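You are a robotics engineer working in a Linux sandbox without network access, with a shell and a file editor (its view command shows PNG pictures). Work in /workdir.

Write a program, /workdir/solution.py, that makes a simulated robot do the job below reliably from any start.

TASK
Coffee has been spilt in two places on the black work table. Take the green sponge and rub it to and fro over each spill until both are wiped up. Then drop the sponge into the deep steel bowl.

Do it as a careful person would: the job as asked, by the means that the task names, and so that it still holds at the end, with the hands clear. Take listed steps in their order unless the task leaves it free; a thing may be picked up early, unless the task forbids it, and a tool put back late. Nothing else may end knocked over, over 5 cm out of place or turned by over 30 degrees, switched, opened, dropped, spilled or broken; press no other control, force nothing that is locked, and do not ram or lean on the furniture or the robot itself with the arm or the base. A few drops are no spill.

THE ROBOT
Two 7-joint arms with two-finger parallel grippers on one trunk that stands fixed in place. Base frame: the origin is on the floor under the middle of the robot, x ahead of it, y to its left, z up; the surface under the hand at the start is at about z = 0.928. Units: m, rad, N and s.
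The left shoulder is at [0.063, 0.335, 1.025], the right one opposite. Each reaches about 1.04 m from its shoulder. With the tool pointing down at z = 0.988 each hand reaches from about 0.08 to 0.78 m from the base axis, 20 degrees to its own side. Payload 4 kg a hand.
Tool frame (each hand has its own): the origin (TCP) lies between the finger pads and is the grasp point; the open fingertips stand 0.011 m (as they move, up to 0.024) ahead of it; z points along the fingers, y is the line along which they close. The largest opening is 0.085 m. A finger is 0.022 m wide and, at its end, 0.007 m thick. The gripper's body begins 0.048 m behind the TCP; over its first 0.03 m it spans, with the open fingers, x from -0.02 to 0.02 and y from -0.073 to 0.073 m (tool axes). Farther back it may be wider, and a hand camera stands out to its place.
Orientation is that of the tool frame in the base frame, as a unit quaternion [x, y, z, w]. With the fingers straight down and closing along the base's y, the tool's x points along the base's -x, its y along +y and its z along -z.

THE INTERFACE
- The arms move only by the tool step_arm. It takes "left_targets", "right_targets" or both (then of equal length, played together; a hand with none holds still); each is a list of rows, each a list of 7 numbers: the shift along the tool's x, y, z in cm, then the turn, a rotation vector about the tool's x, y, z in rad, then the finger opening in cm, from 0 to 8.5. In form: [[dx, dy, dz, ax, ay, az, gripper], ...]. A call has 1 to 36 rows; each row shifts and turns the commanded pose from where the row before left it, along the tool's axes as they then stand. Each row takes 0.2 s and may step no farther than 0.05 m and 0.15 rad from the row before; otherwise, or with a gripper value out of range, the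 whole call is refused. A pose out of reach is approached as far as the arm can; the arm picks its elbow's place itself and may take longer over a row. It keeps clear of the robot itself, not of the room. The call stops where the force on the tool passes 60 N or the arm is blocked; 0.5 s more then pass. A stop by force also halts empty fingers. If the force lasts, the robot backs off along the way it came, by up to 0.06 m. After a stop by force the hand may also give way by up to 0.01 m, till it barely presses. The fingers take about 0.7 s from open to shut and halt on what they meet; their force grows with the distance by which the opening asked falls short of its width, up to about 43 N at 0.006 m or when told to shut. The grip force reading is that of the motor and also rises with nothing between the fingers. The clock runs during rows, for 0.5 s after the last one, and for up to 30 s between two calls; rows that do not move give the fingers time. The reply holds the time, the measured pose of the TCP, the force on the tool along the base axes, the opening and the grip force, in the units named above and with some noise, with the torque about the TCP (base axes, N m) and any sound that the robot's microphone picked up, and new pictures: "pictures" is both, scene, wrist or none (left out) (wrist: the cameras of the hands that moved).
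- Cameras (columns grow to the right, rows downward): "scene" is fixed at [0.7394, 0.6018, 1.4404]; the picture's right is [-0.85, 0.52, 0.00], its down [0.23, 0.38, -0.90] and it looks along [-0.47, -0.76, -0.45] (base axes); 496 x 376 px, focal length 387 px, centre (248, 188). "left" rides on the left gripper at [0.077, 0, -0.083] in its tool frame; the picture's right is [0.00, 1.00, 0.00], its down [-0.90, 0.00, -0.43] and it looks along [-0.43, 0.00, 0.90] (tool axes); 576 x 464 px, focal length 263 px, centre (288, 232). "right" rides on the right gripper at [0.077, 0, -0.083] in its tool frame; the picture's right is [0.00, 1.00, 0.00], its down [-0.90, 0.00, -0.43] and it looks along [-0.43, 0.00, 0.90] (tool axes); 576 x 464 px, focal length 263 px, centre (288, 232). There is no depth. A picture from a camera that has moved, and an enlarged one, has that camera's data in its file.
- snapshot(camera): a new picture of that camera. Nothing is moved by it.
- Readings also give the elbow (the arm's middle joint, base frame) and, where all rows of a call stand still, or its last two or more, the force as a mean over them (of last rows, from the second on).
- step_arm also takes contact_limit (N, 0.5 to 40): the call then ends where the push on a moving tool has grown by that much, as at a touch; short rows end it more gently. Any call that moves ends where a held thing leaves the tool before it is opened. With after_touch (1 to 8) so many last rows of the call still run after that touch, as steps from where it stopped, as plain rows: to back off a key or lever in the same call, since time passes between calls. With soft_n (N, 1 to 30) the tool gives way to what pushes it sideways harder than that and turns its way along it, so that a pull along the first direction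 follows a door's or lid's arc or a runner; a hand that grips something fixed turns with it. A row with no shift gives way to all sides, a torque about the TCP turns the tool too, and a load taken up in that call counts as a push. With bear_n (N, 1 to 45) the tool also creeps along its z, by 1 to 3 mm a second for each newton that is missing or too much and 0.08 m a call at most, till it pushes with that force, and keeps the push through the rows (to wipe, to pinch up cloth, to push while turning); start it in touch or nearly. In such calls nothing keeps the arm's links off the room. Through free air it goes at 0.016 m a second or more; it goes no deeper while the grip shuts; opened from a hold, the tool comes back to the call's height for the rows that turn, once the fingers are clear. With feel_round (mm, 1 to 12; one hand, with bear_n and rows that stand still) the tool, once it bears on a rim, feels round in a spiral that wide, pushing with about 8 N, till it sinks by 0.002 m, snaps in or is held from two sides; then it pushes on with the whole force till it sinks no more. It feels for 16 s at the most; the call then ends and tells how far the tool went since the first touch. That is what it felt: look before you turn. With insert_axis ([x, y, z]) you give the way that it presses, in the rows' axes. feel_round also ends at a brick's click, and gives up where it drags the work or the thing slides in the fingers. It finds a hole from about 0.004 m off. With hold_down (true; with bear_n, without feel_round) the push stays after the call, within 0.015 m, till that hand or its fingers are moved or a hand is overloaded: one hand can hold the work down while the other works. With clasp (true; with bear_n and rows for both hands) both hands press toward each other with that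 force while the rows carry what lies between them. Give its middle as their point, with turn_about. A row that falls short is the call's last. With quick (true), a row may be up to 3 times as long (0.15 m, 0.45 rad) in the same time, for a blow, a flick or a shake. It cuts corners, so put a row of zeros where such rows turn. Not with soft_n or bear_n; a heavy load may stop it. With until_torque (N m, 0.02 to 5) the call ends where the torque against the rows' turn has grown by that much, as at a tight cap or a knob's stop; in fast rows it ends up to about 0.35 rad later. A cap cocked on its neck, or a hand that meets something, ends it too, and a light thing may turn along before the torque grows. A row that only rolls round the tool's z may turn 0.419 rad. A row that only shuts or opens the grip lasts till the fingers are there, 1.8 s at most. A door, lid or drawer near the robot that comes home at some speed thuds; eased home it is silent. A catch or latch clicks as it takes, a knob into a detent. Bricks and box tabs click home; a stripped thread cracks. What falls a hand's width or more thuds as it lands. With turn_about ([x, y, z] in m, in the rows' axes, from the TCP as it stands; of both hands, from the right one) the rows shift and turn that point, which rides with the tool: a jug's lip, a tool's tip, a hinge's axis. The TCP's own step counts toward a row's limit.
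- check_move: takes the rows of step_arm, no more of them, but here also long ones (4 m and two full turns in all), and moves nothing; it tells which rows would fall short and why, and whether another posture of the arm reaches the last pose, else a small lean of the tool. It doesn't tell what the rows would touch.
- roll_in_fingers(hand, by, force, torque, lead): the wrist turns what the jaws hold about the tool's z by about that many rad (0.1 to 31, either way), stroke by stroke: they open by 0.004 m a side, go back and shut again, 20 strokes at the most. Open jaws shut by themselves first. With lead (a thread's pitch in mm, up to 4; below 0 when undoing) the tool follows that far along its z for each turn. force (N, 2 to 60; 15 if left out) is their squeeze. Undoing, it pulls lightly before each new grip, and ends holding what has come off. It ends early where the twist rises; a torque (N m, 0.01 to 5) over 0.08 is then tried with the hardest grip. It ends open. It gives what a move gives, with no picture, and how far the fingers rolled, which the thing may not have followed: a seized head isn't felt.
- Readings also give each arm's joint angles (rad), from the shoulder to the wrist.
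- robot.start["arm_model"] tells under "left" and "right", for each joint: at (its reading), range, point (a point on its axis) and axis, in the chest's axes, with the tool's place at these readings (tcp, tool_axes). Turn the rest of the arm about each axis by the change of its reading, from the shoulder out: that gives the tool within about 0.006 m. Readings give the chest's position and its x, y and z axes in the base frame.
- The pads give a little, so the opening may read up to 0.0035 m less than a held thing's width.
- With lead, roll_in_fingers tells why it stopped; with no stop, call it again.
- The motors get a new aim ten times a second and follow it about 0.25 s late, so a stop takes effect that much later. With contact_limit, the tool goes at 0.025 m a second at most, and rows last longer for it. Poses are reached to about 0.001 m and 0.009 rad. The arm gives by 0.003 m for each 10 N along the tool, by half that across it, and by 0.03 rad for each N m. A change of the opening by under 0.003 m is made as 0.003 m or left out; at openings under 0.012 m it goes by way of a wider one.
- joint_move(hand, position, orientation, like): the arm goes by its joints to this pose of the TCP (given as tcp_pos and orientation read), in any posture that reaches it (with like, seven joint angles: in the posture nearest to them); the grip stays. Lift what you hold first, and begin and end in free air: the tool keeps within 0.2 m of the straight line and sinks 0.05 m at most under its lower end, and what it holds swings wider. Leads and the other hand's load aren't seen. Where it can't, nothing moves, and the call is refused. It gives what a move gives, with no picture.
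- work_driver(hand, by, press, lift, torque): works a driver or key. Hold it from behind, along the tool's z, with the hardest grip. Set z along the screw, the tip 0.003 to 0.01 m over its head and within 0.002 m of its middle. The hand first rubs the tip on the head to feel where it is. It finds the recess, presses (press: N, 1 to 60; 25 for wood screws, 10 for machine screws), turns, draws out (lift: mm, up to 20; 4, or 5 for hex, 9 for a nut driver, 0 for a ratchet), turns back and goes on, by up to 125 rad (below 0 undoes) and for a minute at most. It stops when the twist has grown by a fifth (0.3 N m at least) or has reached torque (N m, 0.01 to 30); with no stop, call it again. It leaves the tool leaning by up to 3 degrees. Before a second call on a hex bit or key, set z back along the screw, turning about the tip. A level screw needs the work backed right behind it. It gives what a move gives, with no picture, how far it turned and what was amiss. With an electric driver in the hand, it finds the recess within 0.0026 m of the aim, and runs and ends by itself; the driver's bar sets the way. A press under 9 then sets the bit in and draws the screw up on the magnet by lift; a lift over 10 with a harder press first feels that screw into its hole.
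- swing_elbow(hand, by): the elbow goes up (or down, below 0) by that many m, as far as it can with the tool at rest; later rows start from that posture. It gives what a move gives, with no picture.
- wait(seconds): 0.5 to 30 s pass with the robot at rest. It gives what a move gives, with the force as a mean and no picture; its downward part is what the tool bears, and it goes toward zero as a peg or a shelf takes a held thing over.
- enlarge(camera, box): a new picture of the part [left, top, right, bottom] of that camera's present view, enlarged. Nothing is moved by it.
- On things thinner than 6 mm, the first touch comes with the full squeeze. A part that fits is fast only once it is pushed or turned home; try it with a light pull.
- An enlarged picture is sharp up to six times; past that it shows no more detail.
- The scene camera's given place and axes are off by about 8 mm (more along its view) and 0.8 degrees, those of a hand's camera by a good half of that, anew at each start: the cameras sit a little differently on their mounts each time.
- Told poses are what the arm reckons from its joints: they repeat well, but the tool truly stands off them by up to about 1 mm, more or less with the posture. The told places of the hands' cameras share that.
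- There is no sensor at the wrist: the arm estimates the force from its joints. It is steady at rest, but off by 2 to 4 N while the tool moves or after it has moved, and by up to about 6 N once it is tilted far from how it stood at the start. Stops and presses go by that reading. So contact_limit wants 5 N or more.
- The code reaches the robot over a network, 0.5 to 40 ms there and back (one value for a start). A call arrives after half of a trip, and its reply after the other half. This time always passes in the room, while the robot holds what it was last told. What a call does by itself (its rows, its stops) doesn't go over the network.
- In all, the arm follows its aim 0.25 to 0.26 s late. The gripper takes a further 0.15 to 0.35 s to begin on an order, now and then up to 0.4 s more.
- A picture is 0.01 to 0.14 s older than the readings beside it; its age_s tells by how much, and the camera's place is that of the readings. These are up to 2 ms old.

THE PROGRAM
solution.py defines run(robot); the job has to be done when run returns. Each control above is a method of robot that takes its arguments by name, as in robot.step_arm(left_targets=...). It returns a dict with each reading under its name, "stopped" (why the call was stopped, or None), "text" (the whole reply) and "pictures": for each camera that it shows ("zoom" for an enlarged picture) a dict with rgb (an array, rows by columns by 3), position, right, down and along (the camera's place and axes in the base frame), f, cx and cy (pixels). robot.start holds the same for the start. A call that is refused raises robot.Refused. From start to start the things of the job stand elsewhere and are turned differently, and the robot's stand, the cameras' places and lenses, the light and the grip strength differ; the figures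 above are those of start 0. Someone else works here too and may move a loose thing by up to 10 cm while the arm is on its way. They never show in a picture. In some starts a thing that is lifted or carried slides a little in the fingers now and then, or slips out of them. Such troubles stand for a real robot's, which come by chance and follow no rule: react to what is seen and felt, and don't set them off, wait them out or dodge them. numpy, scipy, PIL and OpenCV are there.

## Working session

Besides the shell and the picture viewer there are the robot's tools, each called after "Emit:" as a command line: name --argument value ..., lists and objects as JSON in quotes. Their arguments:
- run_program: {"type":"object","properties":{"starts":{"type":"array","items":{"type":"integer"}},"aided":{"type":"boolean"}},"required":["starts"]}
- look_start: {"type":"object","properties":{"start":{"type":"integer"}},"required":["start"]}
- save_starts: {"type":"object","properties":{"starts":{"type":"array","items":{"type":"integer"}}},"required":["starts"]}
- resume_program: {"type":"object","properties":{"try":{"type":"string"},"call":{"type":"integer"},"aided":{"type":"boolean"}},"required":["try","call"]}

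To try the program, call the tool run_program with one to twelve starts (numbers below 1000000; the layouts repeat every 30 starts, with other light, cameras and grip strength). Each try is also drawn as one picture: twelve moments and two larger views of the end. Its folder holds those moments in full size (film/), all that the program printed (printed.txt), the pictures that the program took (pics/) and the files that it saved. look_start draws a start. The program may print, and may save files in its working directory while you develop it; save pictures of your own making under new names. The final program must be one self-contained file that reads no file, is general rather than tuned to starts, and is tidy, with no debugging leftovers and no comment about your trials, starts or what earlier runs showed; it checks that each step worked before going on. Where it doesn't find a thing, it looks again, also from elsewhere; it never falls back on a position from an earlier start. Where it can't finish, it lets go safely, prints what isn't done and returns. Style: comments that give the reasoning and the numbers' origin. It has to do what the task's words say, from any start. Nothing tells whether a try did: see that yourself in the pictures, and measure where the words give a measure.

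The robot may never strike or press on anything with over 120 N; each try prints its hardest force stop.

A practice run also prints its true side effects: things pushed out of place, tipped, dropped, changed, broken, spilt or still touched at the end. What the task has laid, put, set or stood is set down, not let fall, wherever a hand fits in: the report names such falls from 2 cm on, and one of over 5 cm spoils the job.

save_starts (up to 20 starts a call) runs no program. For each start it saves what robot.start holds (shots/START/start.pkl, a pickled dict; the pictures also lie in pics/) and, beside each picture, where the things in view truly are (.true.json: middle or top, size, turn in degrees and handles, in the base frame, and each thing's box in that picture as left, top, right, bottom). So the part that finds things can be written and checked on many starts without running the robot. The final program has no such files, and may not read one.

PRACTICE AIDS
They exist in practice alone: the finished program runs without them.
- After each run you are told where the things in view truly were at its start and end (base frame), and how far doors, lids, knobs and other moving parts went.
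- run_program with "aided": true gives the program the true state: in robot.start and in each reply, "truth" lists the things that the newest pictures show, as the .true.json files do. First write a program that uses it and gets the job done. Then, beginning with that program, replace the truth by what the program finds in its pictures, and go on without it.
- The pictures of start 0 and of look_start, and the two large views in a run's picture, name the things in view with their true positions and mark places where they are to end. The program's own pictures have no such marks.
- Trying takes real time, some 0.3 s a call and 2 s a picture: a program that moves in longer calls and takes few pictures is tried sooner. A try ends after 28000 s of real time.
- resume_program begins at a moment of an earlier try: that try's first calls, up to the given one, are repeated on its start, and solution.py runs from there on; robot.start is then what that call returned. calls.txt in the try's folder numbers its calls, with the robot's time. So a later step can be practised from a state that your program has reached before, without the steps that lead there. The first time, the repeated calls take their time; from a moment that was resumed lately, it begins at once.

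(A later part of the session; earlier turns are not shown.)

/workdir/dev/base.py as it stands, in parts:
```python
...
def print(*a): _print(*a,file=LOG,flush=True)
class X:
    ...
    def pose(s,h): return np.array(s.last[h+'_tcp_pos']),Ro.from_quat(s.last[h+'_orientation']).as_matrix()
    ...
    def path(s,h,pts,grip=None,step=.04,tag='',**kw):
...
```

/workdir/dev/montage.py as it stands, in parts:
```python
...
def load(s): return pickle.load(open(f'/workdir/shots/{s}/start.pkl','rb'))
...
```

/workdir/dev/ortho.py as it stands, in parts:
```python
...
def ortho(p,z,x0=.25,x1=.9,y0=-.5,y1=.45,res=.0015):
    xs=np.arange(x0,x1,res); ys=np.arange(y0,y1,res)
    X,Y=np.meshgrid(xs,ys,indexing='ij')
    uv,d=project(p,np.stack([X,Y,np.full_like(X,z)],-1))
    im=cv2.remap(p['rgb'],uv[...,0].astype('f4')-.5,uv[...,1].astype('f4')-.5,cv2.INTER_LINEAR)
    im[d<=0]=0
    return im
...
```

View /workdir/dev/o.png

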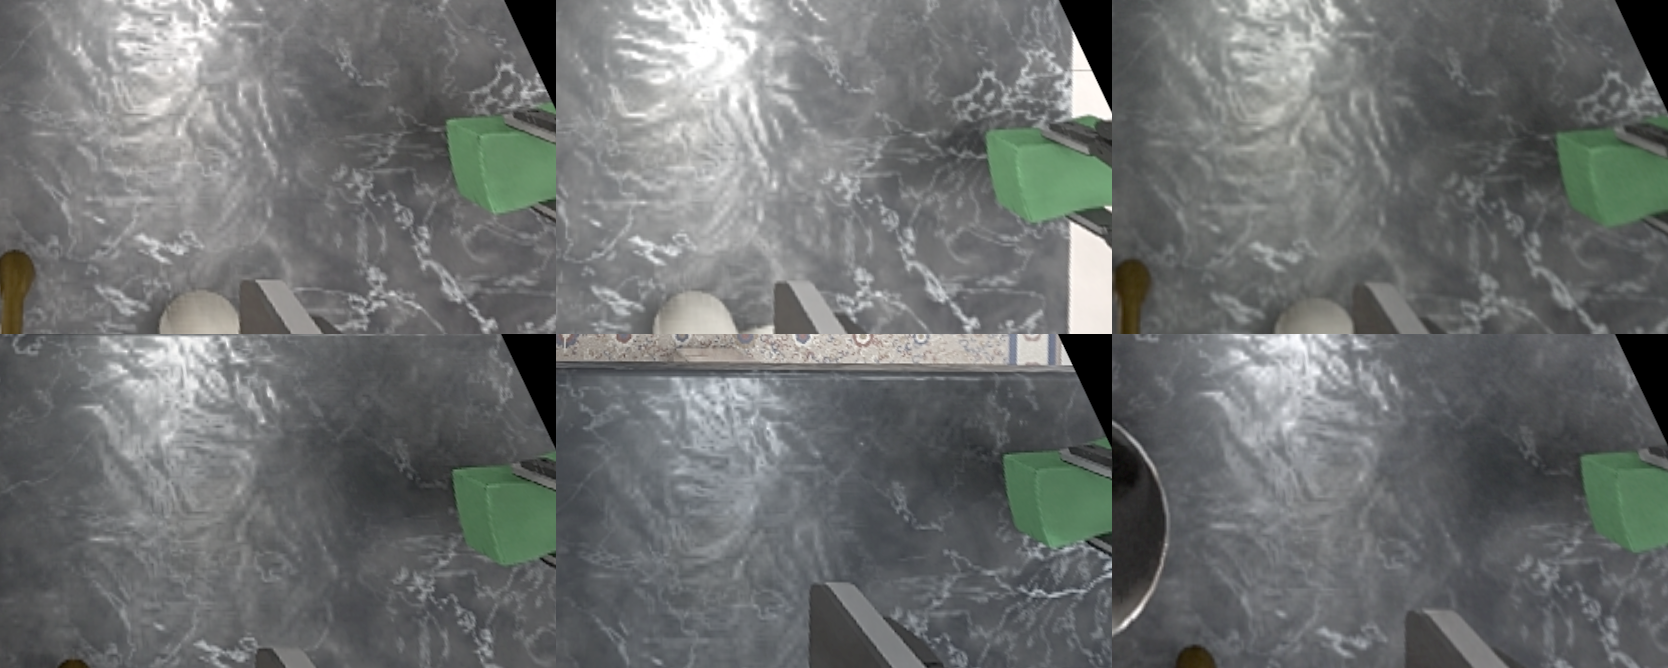

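Emit:
run_program --starts '[7,8,9,10,11,12,13,14,15,16,17,18]' --aided true

```text
start 7: the program ran to its end; ended at 83 s after 35 calls; force stops 0; side effects: none; picture: runs/007_start7/film.png
truly, at the start (base frame, m): green sponge middle [0.67, 0.15, 0.943]; deep steel bowl middle [0.484, -0.303, 0.978], turned 5.0 degrees; brass pestle middle [0.675, -0.165, 0.998], turned -90.0 degrees
truly, at the end (base frame, m): green sponge middle [0.488, -0.311, 0.961]; deep steel bowl middle [0.484, -0.303, 0.978], turned 5.0 degrees; cream jug middle [0.722, 0.021, 0.978], turned 110.0 degrees; brass pestle middle [0.675, -0.165, 0.998], turned -90.0 degrees
truly, parts that move: front noodle roll turns from 0 (shut) to 360 (open) degrees: 0 at the start, 0 to 0 on the way, 0 at the end; back noodle roll turns from 0 (shut) to 360 (open) degrees: 0 at the start, 0 to 0 on the way, 0 at the end; churn dasher turns from 0 (shut) to 360 (open) degrees: 0 at the start, 0 to 0 on the way, 0 at the end; cherry stoner plunger slides from 0 (shut) to 22 (open) mm: -0 at the start, -0 to -0 on the way, -0 at the end

start 8: the program ran to its end; ended at 83 s after 35 calls; force stops 0; side effects: none; picture: runs/007_start8/film.png
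truly, at the start (base frame, m): green sponge middle [0.57, 0.15, 0.943]; deep steel bowl middle [0.398, -0.343, 0.978], turned 171.0 degrees; brass pestle middle [0.575, -0.165, 0.998], turned -90.0 degrees; cream jug middle [0.622, 0.021, 0.978], turned 110.0 degrees; brass mortar middle [0.64, -0.26, 0.964], turned -90.0 degrees; front noodle roll middle [0.704, 0.25, 1.016], turned to 0.0 degrees (shut 0.0, open 360.0); dried lime middle [0.696, -0.137, 0.942], turned -90.0 degrees; back noodle roll middle [0.733, 0.25, 1.016], turned to 0.0 degrees (shut 0.0, open 360.0)
truly, at the end (base frame, m): green sponge middle [0.402, -0.349, 0.961]; deep steel bowl middle [0.398, -0.343, 0.978], turned 171.0 degrees; cream jug middle [0.622, 0.021, 0.978], turned 110.0 degrees; brass pestle middle [0.575, -0.165, 0.998], turned -90.0 degrees; front noodle roll middle [0.704, 0.25, 1.016], turned to 0.0 degrees (shut 0.0, open 360.0); back noodle roll middle [0.733, 0.25, 1.016], turned to 0.0 degrees (shut 0.0, open 360.0); sour cherry middle [0.593, -0.399, 0.942], turned -90.0 degrees; sour cherry middle [0.593, -0.422, 0.942], turned -90.0 degrees; noodle roller crank middle [0.73, 0.388, 1.093], turned to 0.0 degrees (shut 0.0, open 360.0)
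truly, parts that move: front noodle roll turns from 0 (shut) to 360 (open) degrees: 0 at the start, 0 to 0 on the way, 0 at the end; back noodle roll turns from 0 (shut) to 360 (open) degrees: 0 at the start, 0 to 0 on the way, 0 at the end; noodle roller crank turns from 0 (shut) to 360 (open) degrees: 0 at the start, 0 to 0 on the way, 0 at the end; churn dasher turns from 0 (shut) to 360 (open) degrees: 0 at the start, 0 to 0 on the way, 0 at the end; cherry stoner plunger slides from 0 (shut) to 22 (open) mm: -0 at the start, -0 to -0 on the way, -0 at the end

start 9: the program ran to its end; ended at 82 s after 35 calls; force stops 0; side effects: none; picture: runs/007_start9/film.png
truly, at the start (base frame, m): green sponge middle [0.62, 0.15, 0.943]; deep steel bowl middle [0.449, -0.256, 0.978], turned 73.0 degrees; brass pestle middle [0.625, -0.165, 0.998], turned -90.0 degrees; cream jug middle [0.672, 0.021, 0.978], turned 110.0 degrees; brass mortar middle [0.69, -0.26, 0.964], turned -90.0 degrees
truly, at the end (base frame, m): green sponge middle [0.452, -0.262, 0.96]; deep steel bowl middle [0.449, -0.256, 0.978], turned 73.0 degrees; cream jug middle [0.672, 0.021, 0.978], turned 110.0 degrees; brass pestle middle [0.625, -0.165, 0.998], turned -90.0 degrees
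truly, parts that move: front noodle roll turns from 0 (shut) to 360 (open) degrees: 0 at the start, 0 to 0 on the way, 0 at the end; back noodle roll turns from 0 (shut) to 360 (open) degrees: 0 at the start, 0 to 0 on the way, 0 at the end; churn dasher turns from 0 (shut) to 360 (open) degrees: 0 at the start, 0 to 0 on the way, 0 at the end; cherry stoner plunger slides from 0 (shut) to 22 (open) mm: -0 at the start, -0 to -0 on the way, -0 at the end

start 10: the program ran to its end; ended at 80 s after 35 calls; force stops 0; side effects: none; picture: runs/007_start10/film.png
truly, at the start (base frame, m): green sponge middle [0.62, 0.2, 0.943]; deep steel bowl middle [0.452, -0.18, 0.978], turned 61.0 degrees; brass pestle middle [0.625, -0.115, 0.998], turned -90.0 degrees; cream jug middle [0.672, 0.071, 0.978], turned 110.0 degrees; brass mortar middle [0.69, -0.21, 0.964], turned -90.0 degrees
truly, at the end (base frame, m): green sponge middle [0.456, -0.187, 0.961]; deep steel bowl middle [0.452, -0.18, 0.978], turned 61.0 degrees; cream jug middle [0.672, 0.071, 0.978], turned 110.0 degrees; brass pestle middle [0.625, -0.115, 0.998], turned -90.0 degrees; front noodle roll middle [0.754, 0.3, 1.016], turned to 0.0 degrees (shut 0.0, open 360.0)
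truly, parts that move: front noodle roll turns from 0 (shut) to 360 (open) degrees: 0 at the start, 0 to 0 on the way, 0 at the end; back noodle roll turns from 0 (shut) to 360 (open) degrees: 0 at the start, 0 to 0 on the way, 0 at the end; noodle roller crank turns from 0 (shut) to 360 (open) degrees: 0 at the start, 0 to 0 on the way, 0 at the end; churn dasher turns from 0 (shut) to 360 (open) degrees: 0 at the start, 0 to 0 on the way, 0 at the end; cherry stoner plunger slides from 0 (shut) to 22 (open) mm: -0 at the start, -0 to -0 on the way, -0 at the end

start 11: the program ran to its end; ended at 80 s after 35 calls; force stops 0; side effects: none; picture: runs/007_start11/film.png
truly, at the start (base frame, m): green sponge middle [0.57, 0.25, 0.943]; deep steel bowl middle [0.429, -0.211, 0.978], turned 66.0 degrees; brass pestle middle [0.575, -0.065, 0.998], turned -90.0 degrees; brass mortar middle [0.64, -0.16, 0.964], turned -90.0 degrees; cream jug middle [0.622, 0.121, 0.978], turned 110.0 degrees; sour cherry middle [0.593, -0.299, 0.942], turned -90.0 degrees; dried lime middle [0.696, -0.037, 0.942], turned -90.0 degrees
truly, at the end (base frame, m): green sponge middle [0.433, -0.217, 0.96]; deep steel bowl middle [0.429, -0.211, 0.978], turned 66.0 degrees; cream jug middle [0.622, 0.121, 0.978], turned 110.0 degrees; brass pestle middle [0.575, -0.065, 0.998], turned -90.0 degrees; dried lime middle [0.696, -0.037, 0.942], turned -90.0 degrees; brass mortar middle [0.64, -0.16, 0.964], turned -90.0 degrees; front noodle roll middle [0.704, 0.35, 1.016], turned to 0.0 degrees (shut 0.0, open 360.0); sour cherry middle [0.593, -0.322, 0.942], turned -90.0 degrees; dried lime middle [0.739, -0.035, 0.942], turned -90.0 degrees;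 sour cherry middle [0.593, -0.299, 0.942], turned -90.0 degrees
truly, parts that move: front noodle roll turns from 0 (shut) to 360 (open) degrees: 0 at the start, 0 to 0 on the way, 0 at the end; back noodle roll turns from 0 (shut) to 360 (open) degrees: 0 at the start, 0 to 0 on the way, 0 at the end; butter churn crank turns from 0 (shut) to 360 (open) degrees: 0 at the start, 0 to 0 on the way, 0 at the end; churn dasher turns from 0 (shut) to 360 (open) degrees: 0 at the start, 0 to 0 on the way, 0 at the end; cherry stoner plunger slides from 0 (shut) to 22 (open) mm: -0 at the start, -0 to -0 on the way, -0 at the end

start 12: the program ran to its end; ended at 78 s after 35 calls; force stops 0; side effects: none; picture: runs/007_start12/film.png
truly, at the start (base frame, m): green sponge middle [0.62, 0.25, 0.943]; deep steel bowl middle [0.411, -0.226, 0.978], turned -129.0 degrees; brass pestle middle [0.625, -0.065, 0.998], turned -90.0 degrees; cream jug middle [0.672, 0.122, 0.978], turned 110.0 degrees; brass mortar middle [0.69, -0.16, 0.964], turned -90.0 degrees
truly, at the end (base frame, m): green sponge middle [0.416, -0.234, 0.961]; deep steel bowl middle [0.411, -0.226, 0.978], turned -129.0 degrees; brass pestle middle [0.625, -0.065, 0.998], turned -90.0 degrees; cream jug middle [0.672, 0.122, 0.978], turned 110.0 degrees
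truly, parts that move: front noodle roll turns from 0 (shut) to 360 (open) degrees: 0 at the start, 0 to 0 on the way, 0 at the end; back noodle roll turns from 0 (shut) to 360 (open) degrees: 0 at the start, 0 to 0 on the way, 0 at the end; churn dasher turns from 0 (shut) to 360 (open) degrees: 0 at the start, 0 to 0 on the way, 0 at the end; cherry stoner plunger slides from 0 (shut) to 22 (open) mm: -0 at the start, -0 to -0 on the way, -0 at the end

start 13: the program ran to its end; ended at 78 s after 35 calls; force stops 0; side effects: none; picture: runs/007_start13/film.png
truly, at the start (base frame, m): green sponge middle [0.62, 0.2, 0.943]; deep steel bowl middle [0.418, -0.332, 0.978], turned -13.0 degrees; brass pestle middle [0.625, -0.115, 0.998], turned -90.0 degrees; cream jug middle [0.672, 0.071, 0.978], turned 110.0 degrees; brass mortar middle [0.69, -0.21, 0.964], turned -90.0 degrees
truly, at the end (base frame, m): green sponge middle [0.421, -0.338, 0.96]; deep steel bowl middle [0.418, -0.332, 0.978], turned -13.0 degrees; cream jug middle [0.672, 0.071, 0.978], turned 110.0 degrees; brass pestle middle [0.625, -0.115, 0.998], turned -90.0 degrees; front noodle roll middle [0.754, 0.3, 1.016], turned to 0.0 degrees (shut 0.0, open 360.0)
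truly, parts that move: front noodle roll turns from 0 (shut) to 360 (open) degrees: 0 at the start, 0 to 0 on the way, 0 at the end; back noodle roll turns from 0 (shut) to 360 (open) degrees: 0 at the start, 0 to 0 on the way, 0 at the end; churn dasher turns from 0 (shut) to 360 (open) degrees: 0 at the start, 0 to 0 on the way, 0 at the end; cherry stoner plunger slides from 0 (shut) to 22 (open) mm: -0 at the start, -0 to -0 on the way, -0 at the end

start 14: the program ran to its end; ended at 81 s after 35 calls; force stops 0; side effects: none; picture: runs/007_start14/film.png
truly, at the start (base frame, m): green sponge middle [0.67, 0.2, 0.943]; deep steel bowl middle [0.525, -0.287, 0.978], turned 19.0 degrees; brass pestle middle [0.675, -0.115, 0.998], turned -90.0 degrees
truly, at the end (base frame, m): green sponge middle [0.528, -0.294, 0.961]; deep steel bowl middle [0.525, -0.287, 0.978], turned 19.0 degrees; cream jug middle [0.722, 0.071, 0.978], turned 110.0 degrees; brass pestle middle [0.675, -0.115, 0.998], turned -90.0 degrees
truly, parts that move: front noodle roll turns from 0 (shut) to 360 (open) degrees: 0 at the start, 0 to 0 on the way, 0 at the end; back noodle roll turns from 0 (shut) to 360 (open) degrees: 0 at the start, 0 to 0 on the way, 0 at the end; churn dasher turns from 0 (shut) to 360 (open) degrees: 0 at the start, 0 to 0 on the way, 0 at the end; cherry stoner plunger slides from 0 (shut) to 22 (open) mm: -0 at the start, -0 to -0 on the way, -0 at the end

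start 15: the program ran to its end; ended at 81 s after 35 calls; force stops 0; side effects: none; picture: runs/007_start15/film.png
truly, at the start (base frame, m): green sponge middle [0.57, 0.2, 0.943]; deep steel bowl middle [0.391, -0.214, 0.978], turned -46.0 degrees; brass pestle middle [0.575, -0.115, 0.998], turned -90.0 degrees; cream jug middle [0.622, 0.071, 0.978], turned 110.0 degrees; brass mortar middle [0.64, -0.21, 0.964], turned -90.0 degrees; dried lime middle [0.696, -0.087, 0.942], turned -90.0 degrees; front noodle roll middle [0.704, 0.3, 1.016], turned to 0.0 degrees (shut 0.0, open 360.0); sour cherry middle [0.593, -0.349, 0.942], turned -90.0 degrees
truly, at the end (base frame, m): green sponge middle [0.395, -0.222, 0.961]; deep steel bowl middle [0.391, -0.214, 0.978], turned -46.0 degrees; cream jug middle [0.622, 0.071, 0.978], turned 110.0 degrees; brass pestle middle [0.575, -0.115, 0.998], turned -90.0 degrees; front noodle roll middle [0.704, 0.3, 1.016], turned to 0.0 degrees (shut 0.0, open 360.0); back noodle roll middle [0.733, 0.3, 1.016], turned to 0.0 degrees (shut 0.0, open 360.0); dried lime middle [0.696, -0.087, 0.942], turned -90.0 degrees; sour cherry middle [0.593, -0.372, 0.942], turned -90.0 degrees; sour cherry middle [0.593, -0.349, 0.942], turned -90.0 degrees
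truly, parts that move: front noodle roll turns from 0 (shut) to 360 (open) degrees: 0 at the start, 0 to 0 on the way, 0 at the end; back noodle roll turns from 0 (shut) to 360 (open) degrees: 0 at the start, 0 to 0 on the way, 0 at the end; churn dasher turns from 0 (shut) to 360 (open) degrees: 0 at the start, 0 to 0 on the way, 0 at the end; cherry stoner plunger slides from 0 (shut) to 22 (open) mm: -0 at the start, -0 to -0 on the way, -0 at the end

start 16: the program ran to its end; ended at 78 s after 35 calls; force stops 0; side effects: none; picture: runs/007_start16/film.png
truly, at the start (base frame, m): green sponge middle [0.62, 0.15, 0.943]; deep steel bowl middle [0.46, -0.215, 0.978], turned -16.0 degrees; brass pestle middle [0.625, -0.165, 0.998], turned -90.0 degrees; cream jug middle [0.672, 0.021, 0.978], turned 110.0 degrees; brass mortar middle [0.69, -0.26, 0.964], turned -90.0 degrees
truly, at the end (base frame, m): green sponge middle [0.463, -0.221, 0.96]; deep steel bowl middle [0.46, -0.215, 0.978], turned -16.0 degrees; cream jug middle [0.672, 0.021, 0.978], turned 110.0 degrees; brass pestle middle [0.625, -0.165, 0.998], turned -90.0 degrees; front noodle roll middle [0.754, 0.25, 1.016], turned to 0.0 degrees (shut 0.0, open 360.0)
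truly, parts that move: front noodle roll turns from 0 (shut) to 360 (open) degrees: 0 at the start, 0 to 0 on the way, 0 at the end; back noodle roll turns from 0 (shut) to 360 (open) degrees: 0 at the start, 0 to 0 on the way, 0 at the end; noodle roller crank turns from 0 (shut) to 360 (open) degrees: 0 at the start, 0 to 0 on the way, 0 at the end; churn dasher turns from 0 (shut) to 360 (open) degrees: 0 at the start, 0 to 0 on the way, 0 at the end; cherry stoner plunger slides from 0 (shut) to 22 (open) mm: -0 at the start, -0 to -0 on the way, -0 at the end

start 17: the program ran to its end; ended at 83 s after 35 calls; force stops 0; side effects: none; picture: runs/007_start17/film.png
truly, at the start (base frame, m): green sponge middle [0.57, 0.2, 0.943]; deep steel bowl middle [0.451, -0.398, 0.978], turned 178.0 degrees; brass pestle middle [0.575, -0.115, 0.998], turned -90.0 degrees; cream jug middle [0.622, 0.071, 0.978], turned 110.0 degrees; brass mortar middle [0.64, -0.21, 0.964], turned -90.0 degrees; front noodle roll middle [0.704, 0.3, 1.016], turned to 0.0 degrees (shut 0.0, open 360.0); sour cherry middle [0.593, -0.349, 0.942], turned -90.0 degrees
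truly, at the end (base frame, m): green sponge middle [0.448, -0.415, 0.963]; deep steel bowl middle [0.452, -0.403, 0.978], turned 178.0 degrees; cream jug middle [0.622, 0.071, 0.978], turned 110.0 degrees; brass pestle middle [0.575, -0.115, 0.998], turned -90.0 degrees; front noodle roll middle [0.704, 0.3, 1.016], turned to 0.0 degrees (shut 0.0, open 360.0); back noodle roll middle [0.733, 0.3, 1.016], turned to 0.0 degrees (shut 0.0, open 360.0); dried lime middle [0.696, -0.087, 0.942], turned -90.0 degrees
truly, parts that move: front noodle roll turns from 0 (shut) to 360 (open) degrees: 0 at the start, 0 to 0 on the way, 0 at the end; back noodle roll turns from 0 (shut) to 360 (open) degrees: 0 at the start, 0 to 0 on the way, 0 at the end; churn dasher turns from 0 (shut) to 360 (open) degrees: 0 at the start, 0 to 0 on the way, 0 at the end; noodle roller crank turns from 0 (shut) to 360 (open) degrees: 0 at the start, 0 to 0 on the way, 0 at the end; cherry stoner plunger slides from 0 (shut) to 22 (open) mm: -0 at the start, -0 to -0 on the way, -0 at the end

start 18: the program ran to its end; ended at 84 s after 35 calls; force stops 0; side effects: none; picture: runs/007_start18/film.png
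truly, at the start (base frame, m): green sponge middle [0.62, 0.2, 0.943]; deep steel bowl middle [0.461, -0.371, 0.978], turned 128.0 degrees; brass pestle middle [0.625, -0.115, 0.998], turned -90.0 degrees; cream jug middle [0.672, 0.071, 0.978], turned 110.0 degrees; brass mortar middle [0.69, -0.21, 0.964], turned -90.0 degrees
truly, at the end (base frame, m): green sponge middle [0.474, -0.365, 0.96]; deep steel bowl middle [0.47, -0.359, 0.978], turned 141.0 degrees; cream jug middle [0.672, 0.071, 0.978], turned 110.0 degrees; brass pestle middle [0.625, -0.115, 0.998], turned -90.0 degrees; front noodle roll middle [0.754, 0.3, 1.016], turned to 0.0 degrees (shut 0.0, open 360.0)
truly, parts that move: front noodle roll turns from 0 (shut) to 360 (open) degrees: 0 at the start, 0 to 0 on the way, 0 at the end; back noodle roll turns from 0 (shut) to 360 (open) degrees: 0 at the start, 0 to 0 on the way, 0 at the end; churn dasher turns from 0 (shut) to 360 (open) degrees: 0 at the start, 0 to 0 on the way, 0 at the end; cherry stoner plunger slides from 0 (shut) to 22 (open) mm: -0 at the start, -0 to -0 on the way, -0 at the end
```

```bash
cd /workdir/runs; for s in 7 8 9 10 11 12 13 14 15 16 17 18; do echo == $s; grep -E "MOVED|\['" 007_start$s/log.txt | cut -c1-220; grep -E "^(lift|away|turn|overbowl)" -A1 007_start$s/log.txt | grep sponge | sed 's/.*rel//' | tail -n +2 | tr '\n' ' '; echo; done; for s in 17 18; do tail -22 007_start$s/log.txt | cut -c1-200; done
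```

```text
== 7
      ['left hand out of reach, approached as far as the arm can: row 5 (row 5: joint 6 at its end (1 is at the shoulder); short by 0.01 m and 0.0 rad)']
 [0.     0.     0.0185]  [-0.0003 -0.0004  0.017 ]  [-0.0006 -0.0006  0.0174]  [-0.0007 -0.0005  0.0178]  [-0.0004  0.      0.0173]  [-0.001   0.0002  0.018 ] 
== 8
 [-0.0006  0.0003  0.0173]  [-0.0007 -0.0005  0.0163]  [-0.0012  0.0006  0.0168]  [-0.0008  0.0001  0.0164]  [-0.0012 -0.0008  0.017 ]  [-0.0014 -0.0004  0.0173] 
== 9
 [0.     0.0003 0.0165]  [-0.0008  0.0002  0.0163]  [-0.0004 -0.0003  0.0158]  [-0.0012 -0.0002  0.0158]  [-0.001  -0.0001  0.0157]  [-0.0005 -0.0007  0.0164] 
== 10
 [-0.0001 -0.0007  0.0157]  [0.     0.0002 0.0162]  [ 0.0001 -0.0003  0.0162]  [ 0.0001 -0.0002  0.0156]  [-0.0008 -0.0002  0.0163]  [-0.0003  0.0002  0.0155] 
== 11
 [-0.0005  0.0007  0.0161]  [-0.0001  0.0009  0.0159]  [-0.0009  0.001   0.0158]  [-0.0015 -0.0016  0.0168]  [-0.0017 -0.0018  0.0168]  [-0.002  -0.0013  0.0168] 
== 12
 [-0.0009 -0.0002  0.0167]  [-0.0005 -0.0004  0.0156]  [-0.001   0.0001  0.0164]  [-0.0004 -0.      0.0165]  [-0.0007  0.0002  0.0162]  [-0.0007  0.0004  0.0159] 
== 13
 [-0.0003  0.      0.0175]  [0.0003 0.0006 0.0162]  [0.0001 0.0006 0.0169]  [-0.0004  0.0003  0.0165]  [-0.0001  0.0001  0.0169]  [0.0003 0.0001 0.0172] 
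== 14
      ['left hand out of reach, approached as far as the arm can: row 6 (row 6: joint 6 at its end (1 is at the shoulder); short by 0.019 m and 0.0 rad)']
 [-0.0001 -0.0007  0.0176]  [-0.0001 -0.0008  0.0158]  [ 0.0005 -0.0003  0.0159]  [0.0003 0.0002 0.0165]  [-0.      0.0003  0.0159]  [-0.0005  0.0016  0.0167] 
== 15
 [0.0003 0.0007 0.0168]  [0.0005 0.0007 0.0167]  [0.001  0.001  0.0168]  [-0.0004 -0.0009  0.0171]  [ 0.0004 -0.0006  0.0174]  [ 0.0002 -0.0013  0.0174] 
== 16
 [-0.0002 -0.0001  0.0181]  [ 0.0003 -0.0004  0.0172]  [-0.0009 -0.0001  0.0168]  [0.0003 0.0007 0.0168]  [-0.0009  0.0003  0.0173]  [-0.0003  0.0002  0.0168] 
== 17
      ['left hand out of reach, approached as far as the arm can: row 10 (row 10: joint 4 at its end (1 is at the shoulder); short by 0.026 m and 0.017 rad)']
      ['left hand out of reach, approached as far as the arm can: row 1 (row 1: joint 4 at its end (1 is at the shoulder); short by 0.031 m and 0.0 rad)']
      ['left hand out of reach, approached as far as the arm can: row 2 (row 2: joint 4 at its end (1 is at the shoulder); short by 0.025 m and 0.0 rad)']
     MOVED deep steel bowl [0.451, -0.398, 0.978] [0.452, -0.403, 0.978]
      ['left hand out of reach, approached as far as the arm can: row 1 (row 1: joint 4 at its end (1 is at the shoulder); short by 0.036 m and 0.0 rad)']
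 [-0.      0.0004  0.0166]  [-0.0009  0.0003  0.0165]  [-0.0009  0.0001  0.0163]  [-0.0002  0.0004  0.0164] 
== 18
      ['left hand out of reach, approached as far as the arm can: row 10 (row 10: joint 4 at its end (1 is at the shoulder); short by 0.029 m and 0.035 rad)']
      ['left hand out of reach, approached as far as the arm can: row 1 (row 1: joint 4 at its end (1 is at the shoulder); short by 0.018 m and 0.0 rad)']
      ['left hand out of reach, approached as far as the arm can: row 1 (row 1: joint 4 at its end (1 is at the shoulder); short by 0.025 m and 0.0 rad)']
     MOVED deep steel bowl [0.461, -0.371, 0.978] [0.47, -0.359, 0.978]
 [-0.0002 -0.0009  0.0166]  [-0.0005 -0.0007  0.0156]  [-0.0001 -0.0008  0.0166]  [-0.001   0.0001  0.0165] 
     sponge [0.45, 0.05, 1.102] 1.118 rel [-0.0002  0.0004  0.0164]
     sponge [0.45, 0.05, 1.102] 1.118 rel [-0.0002  0.0004  0.0164]
overbowl t 72.5 left [0.4492, -0.2975, 1.1268] [-0.391  0.245  2.064] F [1.4, 0.2, -2.6] T [-0.08, 0.11, 0.02] w 0.0499 3.5 q [1.0, 1.002, 0.016, 0.024, -0.049, 1.735, 0.035] stop None
      ['left hand out of reach, approached as far as the arm can: row 10 (row 10: joint 4 at its end (1 is at the shoulder); short by 0.026 m and 0.017 rad)']
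     sponge [0.452, -0.302, 1.112] 1.141 rel [-0.0006 -0.0004  0.0157]
     sponge [0.452, -0.302, 1.112] 1.141 rel [-0.0006 -0.0004  0.0157]
overbowl t 73.7 left [0.4484, -0.3022, 1.1238] [-0.393  0.25   2.058] F [0.8, 0.7, -0.3] T [-0.01, 0.1, -0.09] w 0.0499 3.6 q [1.004, 1.009, 0.016, 0.021, -0.051, 1.728, 0.038] stop None
      ['left hand out of reach, approached as far as the arm can: row 1 (row 1: joint 4 at its end (1 is at the shoulder); short by 0.031 m and 0.0 rad)']
     sponge [0.451, -0.307, 1.109] 1.138 rel [-0.0005 -0.0001  0.0158]
     sponge [0.451, -0.307, 1.109] 1.138 rel [-0.0005 -0.0001  0.0158]
inbowl t 77.2 left [0.4478, -0.332, 1.0849] [-0.405  0.25   2.057] F [0.6, 0.6, -1.2] T [0.08, 0.25, -0.02] w 0.0499 3.6 q [1.035, 1.063, 0.187, 0.035, -0.201, 1.651, 0.019] stop None
      ['left hand out of reach, approached as far as the arm can: row 2 (row 2: joint 4 at its end (1 is at the shoulder); short by 0.025 m and 0.0 rad)']
     sponge [0.451, -0.337, 1.07] 1.099 rel [-0.0003 -0.0005  0.016 ]
open t 78.5 left [0.4479, -0.332, 1.085] [-0.405  0.25   2.057] F [0.6, 0.7, -0.8] T [0.06, 0.24, -0.03] w 0.0679 0.1 q [1.035, 1.063, 0.187, 0.033, -0.201, 1.651, 0.019] stop None
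     sponge [0.448, -0.415, 0.963] 0.995 rel [0.0196 0.0396 0.1408]
     MOVED deep steel bowl [0.451, -0.398, 0.978] [0.452, -0.403, 0.978]
up t 79.7 left [0.448, -0.3342, 1.0853] [-0.408  0.26   2.057] F [0.9, 0.8, -0.9] T [0.09, 0.25, -0.04] w 0.0679 0.1 q [1.033, 1.07, 0.183, 0.021, -0.206, 1.653, 0.016] stop None
      ['left hand out of reach, approached as far as the arm can: row 1 (row 1: joint 4 at its end (1 is at the shoulder); short by 0.036 m and 0.0 rad)']
     sponge [0.448, -0.415, 0.963] 0.995 rel [0.0168 0.0379 0.1406]
back t 83.0 left [0.3991, 0.101, 1.2019] [ 0.089 -0.053  2.092] F [0.3, -0.9, -1.3] T [0.18, 0.16, 0.13] w 0.0679 0.1 q [0.771, 0.312, 0.251, 0.99, -0.035, 1.922, 0.508] stop None
     sponge [0.448, -0.415, 0.963] 0.995 rel [0.4903 0.2154 0.1972]
     sponge [0.448, -0.415, 0.963] 0.995 rel [0.4903 0.2154 0.1972]
turn t 66.9 left [0.4507, 0.0501, 1.1195] [ 0.01  -0.005  2.099] F [-2.6, 1.0, -0.1] T [-0.06, -0.38, -0.06] w 0.0504 3.4 q [0.513, 0.424, -0.187, 1.091, 0.08, 1.642, 0.365] stop None
     sponge [0.45, 0.051, 1.103] 1.119 rel [-0.001   0.0001  0.0165]
     sponge [0.45, 0.051, 1.103] 1.119 rel [-0.001   0.0001  0.0165]
overbowl t 70.5 left [0.4564, -0.3039, 1.1286] [-0.425  0.255  2.061] F [-0.5, 0.5, 0.2] T [-0.03, -0.05, 0.11] w 0.0504 4.1 q [0.998, 1.007, -0.126, 0.026, 0.099, 1.7, 0.037] stop None
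      ['left hand out of reach, approached as far as the arm can: row 10 (row 10: joint 4 at its end (1 is at the shoulder); short by 0.029 m and 0.035 rad)']
     sponge [0.459, -0.309, 1.113] 1.143 rel [-0.001   0.0002  0.0166]
     sponge [0.459, -0.309, 1.113] 1.143 rel [-0.001   0.0002  0.0166]
overbowl t 71.8 left [0.4562, -0.3113, 1.1216] [-0.43   0.255  2.06 ] F [-2.1, -0.1, 0.7] T [0.05, -0.19, 0.18] w 0.0504 4.2 q [1.005, 1.012, -0.106, 0.04, 0.084, 1.674, 0.031] stop None
      ['left hand out of reach, approached as far as the arm can: row 1 (row 1: joint 4 at its end (1 is at the shoulder); short by 0.018 m and 0.0 rad)']
     sponge [0.459, -0.316, 1.107] 1.137 rel [-0.0009 -0.0001  0.0156]
     sponge [0.459, -0.316, 1.107] 1.137 rel [-0.0009 -0.0001  0.0156]
inbowl t 77.6 left [0.4607, -0.3714, 1.0101] [-0.43   0.258  2.059] F [-2.0, 2.2, -0.2] T [-0.18, -0.36, 0.21] w 0.0504 3.2 q [1.042, 1.148, -0.098, 0.117, 0.089, 1.463, -0.007] stop None
     sponge [0.464, -0.376, 0.995] 1.025 rel [-0.0009 -0.0007  0.0161]
open t 78.8 left [0.4607, -0.3714, 1.0102] [-0.43   0.258  2.059] F [-2.1, 2.2, 0.5] T [-0.16, -0.35, 0.22] w 0.0683 0.2 q [1.042, 1.148, -0.098, 0.117, 0.089, 1.461, -0.007] stop None
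     sponge [0.463, -0.378, 0.96] 0.988 rel [-0.014   0.001   0.0487]
up t 80.1 left [0.4602, -0.3703, 1.022] [-0.437  0.262  2.058] F [-2.3, 1.7, -0.4] T [-0.14, -0.5, 0.17] w 0.0683 0.0 q [1.045, 1.169, -0.086, 0.031, 0.079, 1.52, -0.003] stop None
      ['left hand out of reach, approached as far as the arm can: row 1 (row 1: joint 4 at its end (1 is at the shoulder); short by 0.025 m and 0.0 rad)']
     sponge [0.463, -0.378, 0.96] 0.988 rel [-0.0181  0.001   0.0599]
back t 83.6 left [0.4002, 0.1, 1.1996] [ 0.06  -0.029  2.091] F [-1.7, -0.8, 0.5] T [0.08, -0.34, 0.14] w 0.0683 0.0 q [0.532, 0.302, -0.122, 1.007, 0.058, 1.887, 0.417] stop None
     sponge [0.474, -0.365, 0.96] 0.988 rel [0.4527 0.1664 0.2156]
     MOVED deep steel bowl [0.461, -0.371, 0.978] [0.47, -0.359, 0.978]
     sponge [0.474, -0.365, 0.96] 0.988 rel [0.4527 0.1664 0.2156]
```

```bash
cd /workdir
cat > dev/stats.py <<'E'
import sys,pickle,json,numpy as np,cv2
sys.path.insert(0,'/workdir/dev')
from ortho import ortho
ims=[]
for s in range(20):
    st=pickle.load(open(f'/workdir/shots/{s}/start.pkl','rb'))
    sp=[t for c in('left','scene') for t in json.load(open(f'/workdir/shots/{s}/pics/000_{c}.true.json'))['things'] if 'sponge' in t['name']][0]['centre']
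    o=f'{s:2d}'
    for c in('left','right'):
        p=st['pictures'][c]
        def med(dx,dy,r=.015,z=.928):
            im=ortho(p,z,sp[0]+dx-r,sp[0]+dx+r,sp[1]+dy-r,sp[1]+dy+r,.002).reshape(-1,3); return np.median(im,0).astype(int)
        o+=f' |{c[0]} tab{med(-.2,-.08,.04)} s1{med(-.16,.015)} s2{med(-.125,-.185)} pes{med(.0,-.315,.006,.935)} sp{med(0,0,.015,.958)}'
    if s%2==0: print(o.replace('  ',' '))
E
python3 dev/stats.py
```

```text
 0 |l tab[47 48 49] s1[43 27 18] s2[18 12 9] pes[29 21 5] sp[ 98 178 113] |r tab[78 78 77] s1[44 34 30] s2[53 32 21] pes[36 26 6] sp[143 244 155]
 2 |l tab[63 72 79] s1[79 57 47] s2[29 24 22] pes[37 32 11] sp[134 255 180] |r tab[93 95 96] s1[57 47 43] s2[80 51 36] pes[54 42 15] sp[190 255 209]
 4 |l tab[64 68 71] s1[47 28 17] s2[24 18 15] pes[59 60 61] sp[112 208 138] |r tab[62 64 66] s1[33 23 19] s2[46 28 19] pes[31 23 7] sp[129 226 149]
 6 |l tab[48 53 58] s1[37 23 16] s2[20 15 13] pes[82 86 89] sp[ 99 191 131] |r tab[65 68 71] s1[27 18 15] s2[46 27 18] pes[24 17 5] sp[84 84 84]
 8 |l tab[47 48 50] s1[51 34 27] s2[22 15 12] pes[25 18 5] sp[113 200 132] |r tab[75 76 77] s1[44 34 31] s2[67 43 30] pes[37 27 8] sp[148 238 165]
10 |l tab[39 42 48] s1[32 20 15] s2[16 11 10] pes[19 13 3] sp[ 88 170 118] |r tab[70 75 84] s1[38 33 33] s2[49 33 25] pes[32 24 8] sp[127 232 166]
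12 |l tab[48 51 54] s1[38 23 15] s2[19 14 12] pes[22 22 22] sp[100 186 124] |r tab[79 82 88] s1[44 36 35] s2[57 36 26] pes[40 31 10] sp[138 242 168]
14 |l tab[44 49 55] s1[31 19 14] s2[16 13 11] pes[23 25 26] sp[ 86 170 117] |r tab[45 52 61] s1[25 23 24] s2[28 19 16] pes[18 14 4] sp[ 92 188 137]
16 |l tab[57 59 66] s1[51 33 27] s2[24 18 16] pes[33 25 8] sp[121 222 155] |r tab[61 69 80] s1[29 22 21] s2[40 27 22] pes[27 23 13] sp[110 213 156]
18 |l tab[50 51 51] s1[43 25 16] s2[20 14 10] pes[74 75 70] sp[104 186 115] |r tab[66 64 65] s1[42 32 30] s2[46 27 19] pes[39 27 7] sp[134 223 145]
```

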